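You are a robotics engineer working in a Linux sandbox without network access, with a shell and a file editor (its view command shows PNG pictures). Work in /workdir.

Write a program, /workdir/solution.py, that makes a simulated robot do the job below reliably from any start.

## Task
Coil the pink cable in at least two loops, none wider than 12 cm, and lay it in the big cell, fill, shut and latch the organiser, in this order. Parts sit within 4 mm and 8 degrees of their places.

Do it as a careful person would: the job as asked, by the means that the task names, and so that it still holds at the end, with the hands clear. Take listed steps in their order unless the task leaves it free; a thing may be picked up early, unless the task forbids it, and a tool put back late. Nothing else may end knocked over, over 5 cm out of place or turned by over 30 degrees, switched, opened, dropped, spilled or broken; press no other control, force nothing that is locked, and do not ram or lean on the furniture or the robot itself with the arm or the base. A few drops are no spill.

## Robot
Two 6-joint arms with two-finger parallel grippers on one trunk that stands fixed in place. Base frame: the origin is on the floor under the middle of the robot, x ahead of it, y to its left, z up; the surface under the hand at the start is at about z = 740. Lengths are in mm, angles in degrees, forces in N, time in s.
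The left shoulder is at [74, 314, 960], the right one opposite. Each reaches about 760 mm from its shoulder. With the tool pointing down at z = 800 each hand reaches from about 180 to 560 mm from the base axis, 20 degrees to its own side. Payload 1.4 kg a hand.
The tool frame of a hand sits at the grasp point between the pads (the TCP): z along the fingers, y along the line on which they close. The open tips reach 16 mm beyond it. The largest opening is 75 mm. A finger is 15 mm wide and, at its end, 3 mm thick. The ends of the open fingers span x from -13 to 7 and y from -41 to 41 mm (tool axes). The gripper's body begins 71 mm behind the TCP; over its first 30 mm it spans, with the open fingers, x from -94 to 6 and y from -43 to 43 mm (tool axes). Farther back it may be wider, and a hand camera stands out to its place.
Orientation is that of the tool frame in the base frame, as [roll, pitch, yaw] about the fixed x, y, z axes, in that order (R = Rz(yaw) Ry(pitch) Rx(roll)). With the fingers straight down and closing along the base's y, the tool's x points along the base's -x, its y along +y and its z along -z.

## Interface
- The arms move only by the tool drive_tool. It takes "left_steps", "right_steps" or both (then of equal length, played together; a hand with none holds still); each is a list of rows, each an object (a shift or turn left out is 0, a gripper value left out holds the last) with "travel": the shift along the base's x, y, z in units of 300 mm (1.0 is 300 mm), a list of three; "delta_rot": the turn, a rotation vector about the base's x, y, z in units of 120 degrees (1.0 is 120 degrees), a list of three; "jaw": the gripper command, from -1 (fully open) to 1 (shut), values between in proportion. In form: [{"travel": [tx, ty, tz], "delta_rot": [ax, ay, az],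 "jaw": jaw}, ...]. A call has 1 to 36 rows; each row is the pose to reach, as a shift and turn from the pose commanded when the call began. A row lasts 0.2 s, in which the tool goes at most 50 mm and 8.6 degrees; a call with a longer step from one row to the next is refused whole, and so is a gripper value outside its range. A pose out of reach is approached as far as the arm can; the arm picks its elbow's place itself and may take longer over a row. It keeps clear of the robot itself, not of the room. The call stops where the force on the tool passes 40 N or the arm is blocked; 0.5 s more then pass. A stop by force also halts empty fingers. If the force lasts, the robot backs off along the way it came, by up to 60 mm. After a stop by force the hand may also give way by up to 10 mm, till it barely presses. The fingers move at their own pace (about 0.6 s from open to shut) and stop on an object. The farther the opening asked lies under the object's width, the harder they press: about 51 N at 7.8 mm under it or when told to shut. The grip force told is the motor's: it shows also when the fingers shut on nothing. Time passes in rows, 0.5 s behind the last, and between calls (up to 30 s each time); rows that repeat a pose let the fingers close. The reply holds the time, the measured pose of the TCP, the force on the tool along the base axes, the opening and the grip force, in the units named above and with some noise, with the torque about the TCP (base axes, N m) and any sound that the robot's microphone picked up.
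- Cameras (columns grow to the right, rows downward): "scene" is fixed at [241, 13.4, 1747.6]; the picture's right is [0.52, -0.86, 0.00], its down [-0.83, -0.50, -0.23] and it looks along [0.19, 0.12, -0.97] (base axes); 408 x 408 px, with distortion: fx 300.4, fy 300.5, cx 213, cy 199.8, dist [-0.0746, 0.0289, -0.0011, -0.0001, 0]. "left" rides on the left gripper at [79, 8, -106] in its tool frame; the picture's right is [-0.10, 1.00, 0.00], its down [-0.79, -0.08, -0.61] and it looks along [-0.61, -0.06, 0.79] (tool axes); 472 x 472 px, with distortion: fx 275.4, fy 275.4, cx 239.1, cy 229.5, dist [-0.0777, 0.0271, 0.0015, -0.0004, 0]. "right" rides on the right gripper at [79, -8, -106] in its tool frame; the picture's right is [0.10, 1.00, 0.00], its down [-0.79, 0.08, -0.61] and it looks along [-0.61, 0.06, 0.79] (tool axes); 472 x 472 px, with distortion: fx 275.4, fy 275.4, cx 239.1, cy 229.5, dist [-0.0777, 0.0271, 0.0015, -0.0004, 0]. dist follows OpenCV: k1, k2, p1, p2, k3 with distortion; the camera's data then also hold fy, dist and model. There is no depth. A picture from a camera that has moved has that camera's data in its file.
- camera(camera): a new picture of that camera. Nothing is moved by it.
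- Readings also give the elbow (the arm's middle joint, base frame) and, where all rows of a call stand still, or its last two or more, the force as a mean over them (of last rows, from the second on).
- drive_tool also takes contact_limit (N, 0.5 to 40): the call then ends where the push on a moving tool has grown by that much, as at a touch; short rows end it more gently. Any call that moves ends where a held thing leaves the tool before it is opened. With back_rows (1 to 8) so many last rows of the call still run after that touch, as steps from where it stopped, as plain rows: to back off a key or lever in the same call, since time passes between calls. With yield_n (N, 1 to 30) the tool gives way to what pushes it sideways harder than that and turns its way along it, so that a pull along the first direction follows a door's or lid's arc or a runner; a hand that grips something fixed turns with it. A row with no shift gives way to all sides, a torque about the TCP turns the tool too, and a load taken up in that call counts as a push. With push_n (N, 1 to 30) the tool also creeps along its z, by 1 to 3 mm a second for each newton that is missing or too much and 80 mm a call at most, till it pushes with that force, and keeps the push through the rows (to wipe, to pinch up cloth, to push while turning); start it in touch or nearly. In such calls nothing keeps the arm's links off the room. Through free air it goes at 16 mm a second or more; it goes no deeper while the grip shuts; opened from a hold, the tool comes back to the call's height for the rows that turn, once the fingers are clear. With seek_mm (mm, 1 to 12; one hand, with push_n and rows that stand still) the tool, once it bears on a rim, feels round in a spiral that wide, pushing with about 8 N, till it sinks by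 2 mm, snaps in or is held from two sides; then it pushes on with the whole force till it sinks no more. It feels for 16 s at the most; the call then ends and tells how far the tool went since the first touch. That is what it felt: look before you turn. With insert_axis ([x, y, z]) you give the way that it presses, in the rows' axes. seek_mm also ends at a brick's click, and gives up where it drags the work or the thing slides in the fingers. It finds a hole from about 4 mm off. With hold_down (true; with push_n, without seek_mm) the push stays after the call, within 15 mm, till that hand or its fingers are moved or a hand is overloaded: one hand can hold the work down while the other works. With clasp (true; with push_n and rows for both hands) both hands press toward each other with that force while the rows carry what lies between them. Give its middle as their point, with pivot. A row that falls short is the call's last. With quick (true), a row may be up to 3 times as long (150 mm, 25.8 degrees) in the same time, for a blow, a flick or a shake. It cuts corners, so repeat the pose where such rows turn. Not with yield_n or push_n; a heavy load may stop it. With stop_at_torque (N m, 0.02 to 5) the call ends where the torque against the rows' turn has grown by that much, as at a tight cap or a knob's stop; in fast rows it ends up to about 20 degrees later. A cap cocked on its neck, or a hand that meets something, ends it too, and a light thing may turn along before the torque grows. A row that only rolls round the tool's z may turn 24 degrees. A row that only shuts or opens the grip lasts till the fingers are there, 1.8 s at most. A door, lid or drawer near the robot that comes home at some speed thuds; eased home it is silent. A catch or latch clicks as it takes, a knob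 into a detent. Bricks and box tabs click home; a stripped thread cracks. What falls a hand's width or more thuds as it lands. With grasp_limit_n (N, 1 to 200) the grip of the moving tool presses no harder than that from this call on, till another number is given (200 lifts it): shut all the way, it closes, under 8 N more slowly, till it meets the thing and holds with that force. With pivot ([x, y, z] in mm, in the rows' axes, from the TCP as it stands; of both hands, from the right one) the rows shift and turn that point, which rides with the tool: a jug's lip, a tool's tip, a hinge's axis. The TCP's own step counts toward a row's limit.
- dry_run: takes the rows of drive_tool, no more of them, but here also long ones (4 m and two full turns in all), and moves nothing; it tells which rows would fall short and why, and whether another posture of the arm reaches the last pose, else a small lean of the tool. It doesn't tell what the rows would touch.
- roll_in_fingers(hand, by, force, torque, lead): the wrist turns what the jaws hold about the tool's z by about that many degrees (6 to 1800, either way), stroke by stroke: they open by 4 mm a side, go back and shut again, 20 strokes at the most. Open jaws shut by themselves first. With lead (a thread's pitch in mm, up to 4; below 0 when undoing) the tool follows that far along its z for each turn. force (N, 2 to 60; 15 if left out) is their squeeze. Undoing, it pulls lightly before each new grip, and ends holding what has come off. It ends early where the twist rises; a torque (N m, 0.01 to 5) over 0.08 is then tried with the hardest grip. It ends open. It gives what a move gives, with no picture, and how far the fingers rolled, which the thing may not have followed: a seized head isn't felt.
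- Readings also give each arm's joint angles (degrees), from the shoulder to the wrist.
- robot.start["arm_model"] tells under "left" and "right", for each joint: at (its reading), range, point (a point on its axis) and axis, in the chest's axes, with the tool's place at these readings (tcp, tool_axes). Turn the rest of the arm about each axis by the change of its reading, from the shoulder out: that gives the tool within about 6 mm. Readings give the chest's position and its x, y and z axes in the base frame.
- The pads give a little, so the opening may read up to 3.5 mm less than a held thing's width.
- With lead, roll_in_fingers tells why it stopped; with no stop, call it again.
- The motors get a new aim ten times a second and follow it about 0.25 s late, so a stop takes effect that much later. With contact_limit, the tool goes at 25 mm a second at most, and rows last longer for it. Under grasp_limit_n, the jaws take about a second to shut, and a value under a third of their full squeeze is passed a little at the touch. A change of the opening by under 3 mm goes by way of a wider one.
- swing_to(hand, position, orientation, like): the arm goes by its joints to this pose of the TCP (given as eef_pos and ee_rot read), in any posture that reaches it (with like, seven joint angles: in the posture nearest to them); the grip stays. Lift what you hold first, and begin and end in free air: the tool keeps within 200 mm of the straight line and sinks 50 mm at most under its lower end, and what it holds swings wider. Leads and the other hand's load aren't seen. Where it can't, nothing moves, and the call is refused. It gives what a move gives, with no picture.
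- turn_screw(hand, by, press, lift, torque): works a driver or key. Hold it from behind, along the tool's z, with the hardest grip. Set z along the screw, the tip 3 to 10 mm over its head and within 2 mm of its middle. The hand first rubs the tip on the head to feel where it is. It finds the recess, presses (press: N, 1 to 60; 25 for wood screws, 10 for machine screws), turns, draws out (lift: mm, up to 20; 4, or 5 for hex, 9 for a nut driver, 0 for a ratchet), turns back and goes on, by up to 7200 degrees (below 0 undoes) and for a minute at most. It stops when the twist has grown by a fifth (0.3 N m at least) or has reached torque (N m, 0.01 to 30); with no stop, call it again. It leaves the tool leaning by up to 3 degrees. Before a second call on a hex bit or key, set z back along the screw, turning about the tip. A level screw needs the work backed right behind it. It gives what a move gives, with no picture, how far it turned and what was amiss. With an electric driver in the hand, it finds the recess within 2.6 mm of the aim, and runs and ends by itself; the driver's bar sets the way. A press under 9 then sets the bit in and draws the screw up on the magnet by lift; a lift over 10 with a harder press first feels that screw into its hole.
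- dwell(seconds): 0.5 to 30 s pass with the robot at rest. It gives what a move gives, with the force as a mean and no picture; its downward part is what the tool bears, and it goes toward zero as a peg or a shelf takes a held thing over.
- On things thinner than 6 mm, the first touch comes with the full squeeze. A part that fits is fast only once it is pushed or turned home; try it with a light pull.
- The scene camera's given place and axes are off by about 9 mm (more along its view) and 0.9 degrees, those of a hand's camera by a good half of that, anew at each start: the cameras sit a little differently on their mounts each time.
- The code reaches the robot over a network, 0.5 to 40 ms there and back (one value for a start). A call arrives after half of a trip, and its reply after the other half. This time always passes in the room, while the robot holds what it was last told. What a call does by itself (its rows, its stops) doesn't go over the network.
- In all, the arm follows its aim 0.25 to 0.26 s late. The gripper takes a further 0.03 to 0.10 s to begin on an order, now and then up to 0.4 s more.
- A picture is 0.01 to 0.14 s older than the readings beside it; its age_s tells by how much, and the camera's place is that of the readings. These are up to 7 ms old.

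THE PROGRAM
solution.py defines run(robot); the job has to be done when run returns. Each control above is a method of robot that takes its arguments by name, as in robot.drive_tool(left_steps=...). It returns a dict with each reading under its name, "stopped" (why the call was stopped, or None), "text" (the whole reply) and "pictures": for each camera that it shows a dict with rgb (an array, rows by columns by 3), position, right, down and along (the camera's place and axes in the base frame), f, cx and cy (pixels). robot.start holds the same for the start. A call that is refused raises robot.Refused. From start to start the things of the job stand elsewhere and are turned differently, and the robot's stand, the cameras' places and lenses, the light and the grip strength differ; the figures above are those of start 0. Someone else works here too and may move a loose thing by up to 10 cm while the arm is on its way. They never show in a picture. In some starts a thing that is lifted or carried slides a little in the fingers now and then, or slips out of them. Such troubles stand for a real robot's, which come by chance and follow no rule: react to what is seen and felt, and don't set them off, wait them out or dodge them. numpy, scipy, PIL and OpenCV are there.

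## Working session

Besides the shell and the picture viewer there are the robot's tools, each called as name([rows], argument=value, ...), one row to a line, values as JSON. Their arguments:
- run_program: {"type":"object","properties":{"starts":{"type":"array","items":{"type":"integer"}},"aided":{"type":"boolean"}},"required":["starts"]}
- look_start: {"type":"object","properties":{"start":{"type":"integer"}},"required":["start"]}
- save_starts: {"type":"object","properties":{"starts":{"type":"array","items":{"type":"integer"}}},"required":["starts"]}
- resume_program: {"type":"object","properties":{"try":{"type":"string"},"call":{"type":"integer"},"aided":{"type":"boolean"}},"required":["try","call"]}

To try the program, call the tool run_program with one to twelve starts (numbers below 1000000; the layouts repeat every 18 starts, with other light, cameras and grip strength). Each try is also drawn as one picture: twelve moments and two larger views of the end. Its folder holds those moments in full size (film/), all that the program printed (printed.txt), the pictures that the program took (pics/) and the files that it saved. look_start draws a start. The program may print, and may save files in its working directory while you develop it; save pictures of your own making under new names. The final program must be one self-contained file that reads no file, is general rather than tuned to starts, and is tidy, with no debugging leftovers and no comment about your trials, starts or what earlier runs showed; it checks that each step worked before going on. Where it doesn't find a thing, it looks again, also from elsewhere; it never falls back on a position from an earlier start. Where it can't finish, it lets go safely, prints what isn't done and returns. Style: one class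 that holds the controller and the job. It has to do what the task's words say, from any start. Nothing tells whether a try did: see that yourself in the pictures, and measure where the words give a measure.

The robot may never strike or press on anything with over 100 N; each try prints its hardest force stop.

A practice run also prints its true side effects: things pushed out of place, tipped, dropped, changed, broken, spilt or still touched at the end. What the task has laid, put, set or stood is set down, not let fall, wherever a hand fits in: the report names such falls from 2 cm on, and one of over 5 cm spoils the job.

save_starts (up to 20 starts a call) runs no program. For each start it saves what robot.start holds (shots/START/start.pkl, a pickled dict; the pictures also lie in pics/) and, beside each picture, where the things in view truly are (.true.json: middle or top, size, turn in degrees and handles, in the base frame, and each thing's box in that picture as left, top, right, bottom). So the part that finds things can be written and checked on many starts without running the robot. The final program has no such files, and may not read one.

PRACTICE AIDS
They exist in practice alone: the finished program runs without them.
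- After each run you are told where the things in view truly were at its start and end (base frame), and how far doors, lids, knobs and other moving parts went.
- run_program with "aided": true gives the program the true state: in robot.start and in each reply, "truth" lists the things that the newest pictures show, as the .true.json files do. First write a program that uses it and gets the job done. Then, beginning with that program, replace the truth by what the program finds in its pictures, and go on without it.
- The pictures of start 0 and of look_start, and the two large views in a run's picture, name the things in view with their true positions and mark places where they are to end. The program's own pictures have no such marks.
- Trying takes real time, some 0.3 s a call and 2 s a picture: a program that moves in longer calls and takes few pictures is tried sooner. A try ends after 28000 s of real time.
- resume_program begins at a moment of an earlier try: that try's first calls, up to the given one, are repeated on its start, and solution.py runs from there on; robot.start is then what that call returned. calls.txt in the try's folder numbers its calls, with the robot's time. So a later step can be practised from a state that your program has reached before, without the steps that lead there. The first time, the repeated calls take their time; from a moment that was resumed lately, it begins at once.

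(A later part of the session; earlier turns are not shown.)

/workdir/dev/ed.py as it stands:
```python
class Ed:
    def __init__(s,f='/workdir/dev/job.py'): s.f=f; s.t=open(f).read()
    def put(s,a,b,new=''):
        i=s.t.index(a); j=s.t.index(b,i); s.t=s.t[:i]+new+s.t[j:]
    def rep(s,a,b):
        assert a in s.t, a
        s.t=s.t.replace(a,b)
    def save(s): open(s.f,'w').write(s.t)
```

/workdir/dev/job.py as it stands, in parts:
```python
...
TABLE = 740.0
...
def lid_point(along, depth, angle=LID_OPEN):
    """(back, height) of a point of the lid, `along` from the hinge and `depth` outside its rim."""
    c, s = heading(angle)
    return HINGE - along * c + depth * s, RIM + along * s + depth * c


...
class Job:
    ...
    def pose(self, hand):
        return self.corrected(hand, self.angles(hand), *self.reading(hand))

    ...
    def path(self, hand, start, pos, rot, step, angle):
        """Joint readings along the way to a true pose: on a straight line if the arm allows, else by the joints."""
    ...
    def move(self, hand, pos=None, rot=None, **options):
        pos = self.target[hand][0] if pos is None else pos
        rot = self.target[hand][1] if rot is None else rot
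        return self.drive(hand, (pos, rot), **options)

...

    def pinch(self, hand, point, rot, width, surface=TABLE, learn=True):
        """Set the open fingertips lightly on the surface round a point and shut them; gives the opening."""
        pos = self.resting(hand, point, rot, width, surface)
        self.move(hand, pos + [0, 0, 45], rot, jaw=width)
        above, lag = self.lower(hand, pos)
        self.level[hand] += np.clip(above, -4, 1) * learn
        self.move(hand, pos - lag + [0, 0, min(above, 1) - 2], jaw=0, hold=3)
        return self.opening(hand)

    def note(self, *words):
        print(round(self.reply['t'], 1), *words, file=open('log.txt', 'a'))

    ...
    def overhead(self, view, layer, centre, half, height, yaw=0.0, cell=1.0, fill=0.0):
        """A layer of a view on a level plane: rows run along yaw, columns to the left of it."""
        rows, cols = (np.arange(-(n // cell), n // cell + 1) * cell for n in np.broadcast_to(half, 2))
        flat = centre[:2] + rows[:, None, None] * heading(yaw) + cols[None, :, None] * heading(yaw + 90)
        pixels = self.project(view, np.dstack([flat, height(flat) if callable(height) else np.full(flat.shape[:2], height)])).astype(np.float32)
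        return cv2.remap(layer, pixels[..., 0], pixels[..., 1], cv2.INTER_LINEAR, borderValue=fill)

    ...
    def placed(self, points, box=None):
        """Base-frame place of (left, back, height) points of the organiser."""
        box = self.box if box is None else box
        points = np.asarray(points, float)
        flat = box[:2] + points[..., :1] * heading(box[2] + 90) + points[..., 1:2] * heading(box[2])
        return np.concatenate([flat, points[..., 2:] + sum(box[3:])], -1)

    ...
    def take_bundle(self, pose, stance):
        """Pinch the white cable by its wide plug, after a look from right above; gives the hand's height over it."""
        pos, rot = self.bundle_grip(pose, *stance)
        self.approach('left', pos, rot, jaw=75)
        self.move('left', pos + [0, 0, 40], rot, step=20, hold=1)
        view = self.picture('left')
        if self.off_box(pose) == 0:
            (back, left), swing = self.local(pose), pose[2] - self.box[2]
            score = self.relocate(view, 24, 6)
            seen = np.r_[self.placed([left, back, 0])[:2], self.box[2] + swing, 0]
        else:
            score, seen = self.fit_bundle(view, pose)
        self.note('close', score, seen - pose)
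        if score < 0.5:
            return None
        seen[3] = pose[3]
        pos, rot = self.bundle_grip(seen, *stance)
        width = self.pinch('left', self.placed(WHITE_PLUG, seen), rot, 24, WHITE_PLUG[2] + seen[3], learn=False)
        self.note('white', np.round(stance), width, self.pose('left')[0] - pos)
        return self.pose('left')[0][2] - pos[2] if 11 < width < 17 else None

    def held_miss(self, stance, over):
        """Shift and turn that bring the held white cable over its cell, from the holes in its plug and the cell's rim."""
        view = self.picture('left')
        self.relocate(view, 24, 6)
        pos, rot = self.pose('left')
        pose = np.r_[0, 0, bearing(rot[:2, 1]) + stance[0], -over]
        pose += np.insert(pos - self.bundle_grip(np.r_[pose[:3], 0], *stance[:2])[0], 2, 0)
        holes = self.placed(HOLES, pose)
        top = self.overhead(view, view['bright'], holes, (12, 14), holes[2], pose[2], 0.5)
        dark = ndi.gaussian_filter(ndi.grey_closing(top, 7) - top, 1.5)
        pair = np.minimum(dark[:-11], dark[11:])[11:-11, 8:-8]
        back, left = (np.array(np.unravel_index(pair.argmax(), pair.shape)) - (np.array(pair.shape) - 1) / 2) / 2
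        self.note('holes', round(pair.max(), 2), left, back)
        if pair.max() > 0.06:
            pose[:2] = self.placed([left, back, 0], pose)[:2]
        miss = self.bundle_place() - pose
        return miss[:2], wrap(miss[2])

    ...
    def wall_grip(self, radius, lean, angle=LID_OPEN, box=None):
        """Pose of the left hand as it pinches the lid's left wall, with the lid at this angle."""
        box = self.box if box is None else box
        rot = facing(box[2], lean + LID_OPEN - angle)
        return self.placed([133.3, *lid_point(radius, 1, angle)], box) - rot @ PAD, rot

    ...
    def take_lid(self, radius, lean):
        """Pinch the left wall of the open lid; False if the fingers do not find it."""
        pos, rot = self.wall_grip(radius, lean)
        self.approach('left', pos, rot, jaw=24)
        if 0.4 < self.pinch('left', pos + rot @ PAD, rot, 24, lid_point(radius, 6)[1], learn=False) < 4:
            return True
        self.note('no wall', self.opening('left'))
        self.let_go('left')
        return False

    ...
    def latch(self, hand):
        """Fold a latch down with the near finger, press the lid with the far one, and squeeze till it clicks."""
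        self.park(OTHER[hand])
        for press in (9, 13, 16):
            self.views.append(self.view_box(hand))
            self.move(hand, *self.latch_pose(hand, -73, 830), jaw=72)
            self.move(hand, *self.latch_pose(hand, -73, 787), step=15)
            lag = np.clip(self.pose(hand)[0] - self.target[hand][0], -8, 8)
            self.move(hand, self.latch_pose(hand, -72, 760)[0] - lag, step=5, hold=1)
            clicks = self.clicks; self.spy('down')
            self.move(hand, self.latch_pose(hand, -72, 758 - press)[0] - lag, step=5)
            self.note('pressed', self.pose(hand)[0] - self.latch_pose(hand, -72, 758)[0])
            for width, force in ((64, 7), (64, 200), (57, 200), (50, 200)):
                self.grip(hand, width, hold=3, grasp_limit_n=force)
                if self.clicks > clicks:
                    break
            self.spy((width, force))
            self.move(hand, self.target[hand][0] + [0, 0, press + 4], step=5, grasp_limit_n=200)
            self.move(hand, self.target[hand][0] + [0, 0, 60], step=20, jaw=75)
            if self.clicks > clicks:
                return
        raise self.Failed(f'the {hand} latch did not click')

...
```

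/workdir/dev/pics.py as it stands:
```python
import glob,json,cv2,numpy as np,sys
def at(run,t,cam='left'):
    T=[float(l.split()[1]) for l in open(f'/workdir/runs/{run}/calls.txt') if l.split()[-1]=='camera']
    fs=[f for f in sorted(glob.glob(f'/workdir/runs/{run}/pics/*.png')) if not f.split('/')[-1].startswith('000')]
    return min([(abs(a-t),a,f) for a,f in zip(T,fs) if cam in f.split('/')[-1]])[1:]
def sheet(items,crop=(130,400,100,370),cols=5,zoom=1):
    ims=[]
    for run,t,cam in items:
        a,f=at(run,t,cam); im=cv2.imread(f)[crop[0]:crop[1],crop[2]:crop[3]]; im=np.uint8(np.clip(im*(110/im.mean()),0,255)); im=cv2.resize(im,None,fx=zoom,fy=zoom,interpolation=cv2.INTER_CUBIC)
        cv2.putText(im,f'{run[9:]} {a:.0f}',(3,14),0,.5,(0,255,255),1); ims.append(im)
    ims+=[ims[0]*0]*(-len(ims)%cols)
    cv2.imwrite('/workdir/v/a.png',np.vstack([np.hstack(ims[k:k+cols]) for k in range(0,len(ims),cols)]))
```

```bash
cd /workdir && for r in 060_start0 060_start6 060_start1 060_start9 059_start14 059_start6; do echo $r; grep -e 'spy [tlrho]' -e 'spy pu' runs/$r/log.txt | sed 's/  */ /g' | cut -c1-120; done
```

```text
060_start0
120.0 spy taken [386. 131. 754. -82.] 188.4 [-30.3 98.2 0. -1. ] [ 34.1 103.3 0. 2. ]
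123.0 spy raised [386. 133. 753. -81.] 134.3 [-29.3 97.8 0. -2. ] [ 35.3 102.7 0. 1. ]
133.5 spy handed [386. 133. 753. -81.] 134.3 [-30.1 98.9 0. -2. ] [ 34.3 102.9 0. 1. ]
142.9 spy pushed [387. 135. 753. -81.] 65.7 [-30.1 98.9 0. -2. ] [ 34.3 102.9 0. 1. ]
145.6 spy low [390. 132. 753. -83.] 14.0 [-31.3 98.7 0. -1. ] [ 32.8 103.9 0. 2. ]
147.2 spy out [390. 132. 753. -83.] -0.0 [-31.3 98.7 0. -1. ] [ 32.8 103.9 0. 2. ]
060_start6
122.0 spy taken [ 329. -63. 753. -102.] 188.4 [-27.5 100.1 0. 1. ] [ 33.3 102.8 0. 1. ]
125.0 spy raised [ 327. -62. 754. -102.] 134.0 [-28.5 99.9 1. 2. ] [ 32.3 102.6 1. 1. ]
135.0 spy handed [ 326. -61. 753. -102.] 134.3 [-27.5 100.1 0. 2. ] [ 33.5 101.9 0. 1. ]
144.3 spy pushed [ 327. -62. 753. -105.] 66.0 [-28.3 100.4 0. 2. ] [ 33. 103.3 0. 1. ]
147.1 spy low [ 329. -66. 753. -107.] 19.3 [-29.7 99.6 0. 2. ] [ 30.9 103.5 0. 2. ]
148.6 spy out [ 329. -66. 753. -107.] -0.0 [-29.7 99.6 0. 2. ] [ 30.9 103.5 0. 2. ]
060_start1
98.3 spy taken [ 304. 39. 753. -104.] 188.4 [-32.5 101.6 0. 0. ] [ 33.5 101.5 0. 0. ]
101.3 spy raised [ 302. 40. 753. -104.] 134.6 [-32.7 102.5 0. 0. ] [ 33.3 102.5 0. 1. ]
112.3 spy handed [ 301. 43. 753. -104.] 135.3 [-31.5 101.8 0. -1. ] [ 33.3 102.5 0. 1. ]
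121.7 spy pushed [ 302. 44. 753. -104.] 64.1 [-32.5 101.6 0. 0. ] [ 32.5 101.3 0. 1. ]
124.4 spy low [ 303. 39. 753. -106.] 13.7 [-32.2 102.2 0. 0. ] [ 33. 103.2 0. 1. ]
126.0 spy out [ 303. 39. 753. -106.] -0.0 [-32.2 102.2 0. 0. ] [ 33. 103.2 0. 1. ]
060_start9
142.9 spy taken [ 310. 128. 753. -124.] 188.4 [-31.4 101.5 0. 0. ] [ 34. 101. 0. 1.]
146.0 spy raised [ 302. 133. 753. -125.] 135.1 [-32. 100.1 0. 1. ] [ 33.4 100.7 0. 1. ]
158.4 spy handed [ 302. 135. 753. -125.] 135.1 [-31.2 100.7 0. 1. ] [ 33.4 100.7 0. 1. ]
167.2 spy pushed [ 303. 135. 753. -125.] 62.2 [-31.8 101.5 0. 1. ] [ 33.4 100.7 0. 1. ]
170.0 spy low [ 302. 129. 753. -127.] 13.5 [-31.2 101.3 0. 1. ] [ 33.8 101.5 0. 1. ]
171.5 spy out [ 302. 129. 753. -127.] -0.0 [-31.2 101.3 0. 1. ] [ 33.8 101.5 0. 1. ]
059_start14
149.9 spy taken [290. -57. 753. -89.] 188.4 [-31.8 102. 0. 1. ] [ 33.2 102.8 0. 0. ]
152.9 spy raised [287. -56. 753. -89.] 134.0 [-30.8 100.9 0. 1. ] [ 34.2 102.8 0. 0. ]
162.7 spy handed [285. -54. 753. -90.] 134.1 [-31. 101.4 0. 1. ] [ 34. 103.4 0. 0. ]
172.7 spy pushed [285. -54. 753. -91.] 67.7 [-31.2 101.9 0. 1. ] [ 33.8 103. 0. 0. ]
175.4 spy low [287. -57. 753. -93.] 18.1 [-31.6 100.8 0. 1. ] [ 33.4 103.2 0. 0. ]
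177.0 spy out [288. -57. 753. -93.] -0.0 [-31.6 100.8 0. 1. ] [ 32.4 103.2 0. 0. ]
059_start6
147.2 spy taken [ 326. -59. 753. -101.] 188.4 [-32.2 99.5 0. 0. ] [ 32.7 100.9 0. 0. ]
150.2 spy raised [ 326. -60. 753. -101.] 134.2 [-31.4 100.6 0. -1. ] [ 32.5 101.9 0. 0. ]
161.3 spy handed [ 325. -58. 753. -102.] 134.2 [-32.6 100.1 0. 0. ] [ 31.5 101.4 0. 1. ]
170.5 spy pushed [ 324. -58. 753. -105.] 69.2 [-31.2 99.6 0. -1. ] [ 32.6 101.1 0. 0. ]
173.2 spy low [ 326. -63. 753. -107.] 20.2 [-32.2 101. 0. -1. ] [ 31.2 102.5 0. 1. ]
174.7 spy out [ 326. -63. 753. -107.] -0.0 [-32.2 101. 0. -1. ] [ 31.2 102.5 0. 1. ]
```

```bash
cd /workdir && cat > /tmp/e.py <<'EOF'
import sys; sys.path.insert(0,'dev')
from ed import Ed
e=Ed()
e.put("        top = self.overhead(view, view['bright'], holes, (12, 14)","            pose[:2] = self.placed([left, back, 0], pose)",'''        top = self.overhead(view, view['bright'], holes, (7, 10), holes[2], pose[2], 0.5)
        across, along = np.mgrid[-8:9, -5:6] / 2
        pair = cv2.matchTemplate(top, np.float32(-np.exp(-((np.abs(across) - 2.7) ** 2 + along ** 2) / 2.5)), cv2.TM_CCOEFF_NORMED)
        back, left = (np.array(np.unravel_index(pair.argmax(), pair.shape)) - (np.array(pair.shape) - 1) / 2) / 2
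        self.note('holes', round(pair.max(), 2), left, back)
        if pair.max() > 0.42:
''')
e.rep("surface=TABLE, learn=True):","surface=TABLE, learn=True, gently=False):")
e.rep('''        self.move(hand, pos - lag + [0, 0, min(above, 1) - 2], jaw=0, hold=3)
''','''        if gently:
            self.move(hand, pos - lag + [0, 0, min(above, 1) - 2], jaw=0, hold=5, grasp_limit_n=5)
        self.move(hand, pos - lag + [0, 0, min(above, 1) - 2], jaw=0, hold=3, grasp_limit_n=200)
''')
e.rep("lid_point(radius, 6)[1], learn=False)","lid_point(radius, 6)[1], learn=False, gently=True)")
e.rep("WHITE_PLUG[2] + seen[3], learn=False)","WHITE_PLUG[2] + seen[3], learn=False, gently=seen[3] > 0)")
e.rep("[133.3, *lid_point(radius, 1, angle)]","[134.5, *lid_point(radius, 1, angle)]")
e.rep("((64, 7), (64, 200), (57, 200), (50, 200))","((67, 7), (63, 7), (59, 200), (52, 200))")
e.save()
EOF
python /tmp/e.py; sh dev/tiles.sh 050 >/dev/null; cat dev/tiles.sh; for d in runs/050_*; do echo $d; grep -e ' stroke' -e laid -e ' [AB] ' -e 'left grip' -e 'no ' $d/log.txt | cut -c1-90; done
```

```text
cd /workdir; python - "$@" <<'P'
import cv2,numpy as np,glob,sys
I=[cv2.imread(f) for f in sorted(glob.glob(f'runs/{sys.argv[1]}_start*/{sys.argv[2] if len(sys.argv)>2 else "tiles"}.png'))]
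print(sorted(glob.glob(f'runs/{sys.argv[1]}_start*/tiles.png')))
cv2.imwrite('v/a.png',np.vstack([np.vstack([i,np.full((4,i.shape[1],3),255,np.uint8)]) for i in I]))
P
runs/050_start0
52.4 left grip (0, array([ -64.5, -253.1]), array([ 96., 276.,  12.]))
81.2 left grip (0, array([29.9,  4. ]), array([ 44.,  44., -12.]))
125.5 stroke 1 pointing 300 can 336
148.6 stroke 1 pointing 431 can 336
168.5 stroke 1 pointing 459 can 516
187.4 laid 490
189.7 B True
206.1 stroke -1 pointing -57 can 268
230.1 stroke -1 pointing -203 can 448
246.0 laid 457
248.2 A True
runs/050_start13
56.7 left grip (-208, array([-138.9,  -92.1]), array([ 53.,  38., -12.]))
96.6 left grip (0, array([  11.6, -107.7]), array([ 19.,   4., -12.]))
131.1 no stance [ 449.8 -137.1] -136.4856947357795
133.7 no stance [ 449.7 -137.7] -136.57970249555376
146.2 stroke 1 pointing 269 can 339
171.2 stroke 1 pointing 388 can 339
202.7 stroke 1 pointing 476 can 519
218.8 laid 490
221.1 B True
229.4 no stance [395.8 -10.6] -24.50009698569056
232.6 no stance [395.6 -10.5] -24.41945750141567
235.8 no stance [395.2 -11. ] -24.882274873345658
239.1 no stance [395.4 -10.8] -25.346741872375194
242.3 no stance [395.8 -10.5] -24.877484199029357
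242.3 A False
runs/050_start20
145.9 no middle
runs/050_start24
58.6 left grip None
102.1 left grip (-28, array([  -2.2, -129. ]), array([ 81., 276.,  24.]))
134.8 left grip (0, array([15.8, -6.6]), array([ 68.,  53., -12.]))
177.7 stroke 1 pointing 256 can 326
198.8 stroke 1 pointing 384 can 326
219.7 stroke 1 pointing 425 can 506
237.3 laid 490
239.8 B True
256.6 stroke -1 pointing -59 can 278
280.1 stroke -1 pointing -226 can 458
294.6 laid 460
296.8 A True
runs/050_start27
78.7 left grip (-144, array([ -31., -251.]), array([ 43.,  28., -12.]))
106.1 left grip (-12, array([ 49.6, -60. ]), array([ 66.,  66., -12.]))
154.2 stroke 1 pointing 286 can 353
178.1 stroke 1 pointing 454 can 533
193.0 laid 490
195.6 B True
212.3 stroke -1 pointing -31 can 251
236.1 stroke -1 pointing -195 can 431
251.8 laid 447
254.0 A True
runs/050_start32
76.1 left grip (-92, array([ -47.5, -135.3]), array([ 54.,  39., -12.]))
108.7 left grip (0, array([  9. , -12.3]), array([ 44.,  44., -12.]))
151.6 stroke 1 pointing 296 can 332
171.7 stroke 1 pointing 386 can 332
192.8 stroke 1 pointing 427 can 512
210.5 laid 490
213.8 B True
231.0 stroke -1 pointing -48 can 272
254.9 stroke -1 pointing -222 can 452
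269.4 laid 460
271.7 A True
runs/050_start7
60.8 left grip (-144, array([-108.1, -224.5]), array([ 38.,  38., -12.]))
88.4 left grip (-12, array([ 32.1, -84. ]), array([ 51.,  51., -12.]))
105.3 left grip (16, array([  13.4, -105.4]), array([ 57., 237.,   0.]))
141.3 left grip (-12, array([ -1.4, -67.5]), array([ 58., 238.,  24.]))
170.7 left grip (0, array([8.6, 6. ]), array([ 40.,  40., -12.]))
213.3 stroke 1 pointing 286 can 336
237.2 stroke 1 pointing 435 can 516
254.4 laid 490
257.0 B True
273.2 stroke -1 pointing -42 can 268
296.9 stroke -1 pointing -221 can 448
311.3 laid 460
313.5 A True
```

View /workdir/v/a.png

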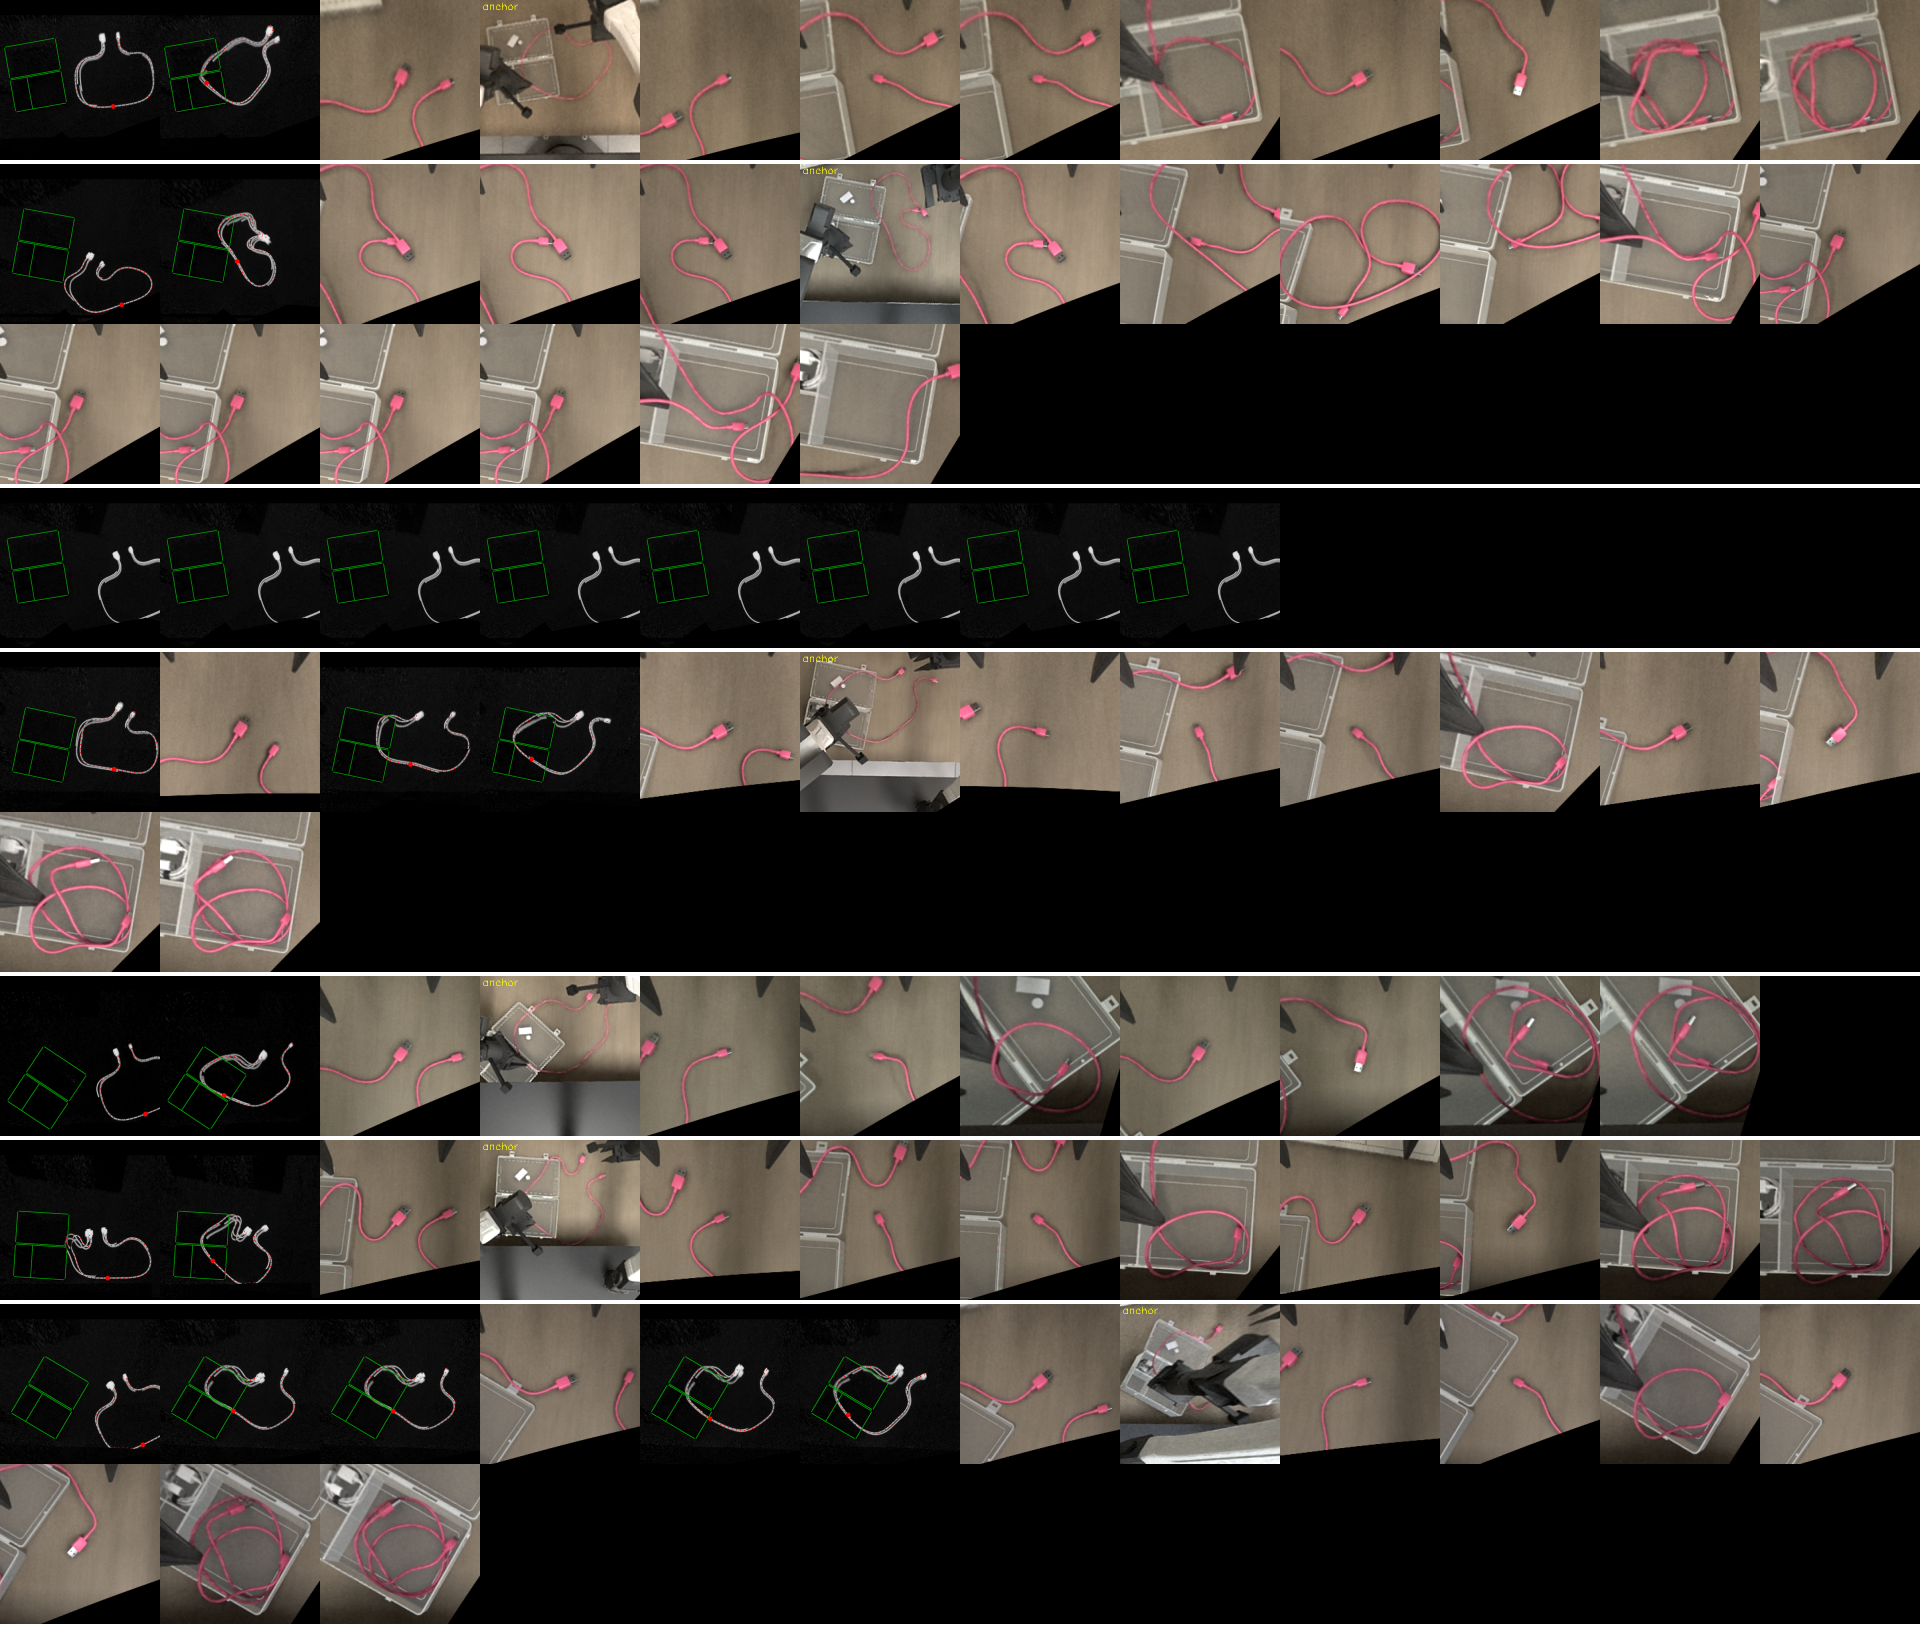

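```bash
cd /workdir; nproc; cat dev/rod.py | head -70
```

```text
2
import numpy as np, mujoco, cv2
from scipy.spatial.transform import Rotation as Rot
from scipy.interpolate import splprep, splev
def resample(P,n):
    P=np.asarray(P,float); s=np.r_[0,np.cumsum(np.linalg.norm(np.diff(P,axis=0),axis=1))]
    t=np.linspace(0,s[-1],n); return np.c_[[np.interp(t,s,P[:,k]) for k in range(P.shape[1])]].T
def smooth(P,n=400):
    t,u=splprep(np.asarray(P,float).T,s=0); return np.array(splev(np.linspace(0,1,n),t)).T
def quat(R): return Rot.from_matrix(R).as_quat()[[3,0,1,2]]
class Rod:
    """shape: 2D polyline (mm) from the wide plug's back to the small plug's back. z=0 is the table."""
    def __init__(s,shape,l0=0.038,l1=0.028,settle=0.3,Lgb=80,gj=0.7,mu=0.6,mub=0.4,ky=1/45,mw=0.2,ms=0.08,n=44,L=885,box=None,dt=0.002,keep=1.0):
        P=resample(shape,n+1); e=np.diff(P,axis=0); a=np.unwrap(np.arctan2(e[:,1],e[:,0]))
        a=np.r_[a[0],a,a[-1]]; l=L/n/1000; rho=0.02; EI=rho*9.81*(Lgb/1000)**3; s.EI=EI
        s.n=n; s.l=l; s.ky=ky*1000*l
        lens=np.r_[l0,np.full(n,l),l1]; s.lens=lens; mid=(n+2)//2; s.mid=mid
        k=EI/l; dmp=k*0.02; arm=max(k*dt*dt*1.0,2e-8)
        def geom(i,sg):
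            c=sg*lens[i]/2
            if i==0: return f'<geom type="box" pos="{c} 0 0" size="{l0/2} {0.0075 if l0>.03 else .002} {0.004 if l0>.03 else .002}" mass="{mw*rho}"/>'
            if i==n+1: return f'<geom type="box" pos="{c} 0 0" size="{l1/2} {0.0075 if l1>.03 else .0055} {0.004 if l1>.03 else .003}" mass="{ms*rho}"/>'
            return f'<geom type="capsule" fromto="0 0 0 {sg*lens[i]} 0 0" size="0.0019" mass="{rho*l}"/>'
        def J(i): return ''.join(f'<joint name="{ax}{i}" axis="{v}" stiffness="{k*g}" damping="{dmp*g}" armature="{arm}"/>' for ax,v,g in (('z','0 0 1',1),('y','0 1 0',1),('x','1 0 0',gj)))
        fw=''.join(f'<body name="b{i}" pos="{lens[i-1]} 0 0">{J(i)}{geom(i,1)}' for i in range(mid+1,n+2))+'</body>'*(n+1-mid)
        bw=''.join(f'<body name="b{i}" pos="{0 if i==mid-1 else -lens[i+1]} 0 0">{J(i)}{geom(i,-1)}' for i in range(mid-1,-1,-1))+'</body>'*mid
        B=''
        if box is not None:
            w=lambda x,y,sx,sy,z=.0135,sz=.0135: f'<geom type="box" pos="{x} {y} {z}" size="{sx} {sy} {sz}" friction="{mub}" priority="2" contype="1" conaffinity="0"/>'
            B=f'<body pos="{box[0]/1000} {box[1]/1000} 0" euler="0 0 {box[2]}">'+w(0,.0335,.064,.1015,-.003,.005)+w(.063,.0335,.001,.1015)+w(-.063,.0335,.001,.1015)+w(0,-.067,.064,.001)+w(0,.067,.064,.001)+w(0,.134,.064,.001)+w(0,.1,.001,.033)+w(.031,.1,.028,.028,.012,.01)+\
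              f'<geom type="box" pos="0.131 .0335 .0165" euler="0 8.4 0" size=".065 .1015 .002" friction="{mub}" priority="2" contype="1" conaffinity="0"/></body>'
        H=''.join(f'<body name="h{h}" mocap="true" pos="0 0 2"/>'+''.join(f'<body name="f{h}{j}" mocap="true" pos="0 {j} 3"><geom type="mesh" mesh="fin" friction="0.8" priority="3" contype="1" conaffinity="0"/><geom type="box" size="0.05 0.036 0.05" pos="0.044 0 0.137" friction="0.8" priority="3" contype="1" conaffinity="0"/></body>' for j in (0,1)) for h in (0,1))
        E=''.join(f'<weld name="w{h}_{i}" body1="h{h}" body2="b{i}" active="false" solref="0.004 1" solimp="0.999 0.9999 0.001" torquescale="0.5"/>' for h in (0,1) for i in range(n+2))
        xml=f'''<mujoco><option timestep="{dt}" integrator="implicitfast" cone="elliptic" impratio="10" tolerance="1e-6" iterations="20" jacobian="sparse"/>
<asset><mesh name="fin" scale=".001 .001 .001" vertex="-7 -1.5 0 -7 1.5 0 8 -1.5 0 8 1.5 0 -7 -2 87 -7 2 87 70 -2 87 70 2 87"/></asset><default><geom friction="{mu}" solref="0.005 1" solimp="0.97 0.995 0.001"/></default>
<worldbody><geom type="plane" size="2 2 .1" priority="1" contype="1" conaffinity="0"/>{B}{H}<body name="b{mid}"><freejoint/>{geom(mid,1)}{fw}{bw}</body></worldbody><equality>{E}</equality></mujoco>'''
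        s.m=m=mujoco.MjModel.from_xml_string(xml); s.d=d=mujoco.MjData(m); s.box=box
        s.bid=np.array([m.body(f'b{i}').id for i in range(n+2)])
        ids=[i for i in range(n+2) if i!=mid]
        s.qz=np.array([m.joint(f'z{i}').qposadr[0] for i in ids]); s.qy=s.qz+1; s.qx=s.qz+2
        ang=np.array([a[i]-a[i-1] if i>mid else a[i]-a[i+1] for i in ids])
        d.qpos[s.qz]=ang; m.qpos_spring[s.qz]=ang*keep
        d.qpos[:3]=[*(P[mid-1]/1000),0.004]; d.qpos[3:7]=[np.cos(a[mid]/2),0,0,np.sin(a[mid]/2)]
        s.hand=[None,None]; s.log=[]; s.hp=[None,None]
        s.run(settle)
    def pts(s):
        X=s.d.xpos[s.bid]; A=s.d.xmat[s.bid].reshape(-1,3,3)[:,:,0]; m=s.mid
        return 1000*np.vstack([X[:m]-A[:m]*s.lens[:m,None],X[m:],X[-1]+A[-1]*s.lens[-1]])
    def seg(s,i):
        P=s.pts(); return (P[i]+P[i+1])/2, s.d.xmat[s.bid[i]].reshape(3,3).copy()
    def plastic(s):
        q,r=s.d.qpos,s.m.qpos_spring; dz,dy=q[s.qz]-r[s.qz],q[s.qy]-r[s.qy]; n=np.hypot(dz,dy)+1e-9
        f=np.maximum(0,1-s.ky/n); r[s.qz]+=f*dz; r[s.qy]+=f*dy
    def run(s,T,fn=None):
        n=max(1,int(round(T/s.m.opt.timestep)))
        for k in range(n):
            if fn: fn((k+1)/n)
            mujoco.mj_step(s.m,s.d)
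            if k%10==0: s.plastic()
    def setp(s,h,p,R):
        s.hp[h]=(np.array(p,float),R); s.d.mocap_pos[3*h]=np.array(p)/1000; s.d.mocap_quat[3*h]=quat(R)
    def grab(s,h,segs,p=None,R=None):
        segs=np.atleast_1d(segs); c,Rs=s.seg(segs[0])
        if p is None: p=c
        if R is None: R=Rot.from_euler('z',np.arctan2(Rs[1,0],Rs[0,0])).as_matrix()
        s.setp(h,p,R)
        for i in segs:
            e=s.m.equality(f'w{h}_{i}').id; b=s.bid[i]; Rb=s.d.xmat[b].reshape(3,3); c=s.seg(i)[0]/1000
            s.m.eq_data[e,:3]=Rb.T@(c-s.d.xpos[b]); s.m.eq_data[e,3:6]=R.T@(c-np.array(p)/1000); s.m.eq_data[e,6:10]=quat(R.T@Rb); s.d.eq_active[e]=1
    def release(s,h):
        s.d.eq_active[h*(s.n+2):(h+1)*(s.n+2)]=0; s.hp[h]=None
```

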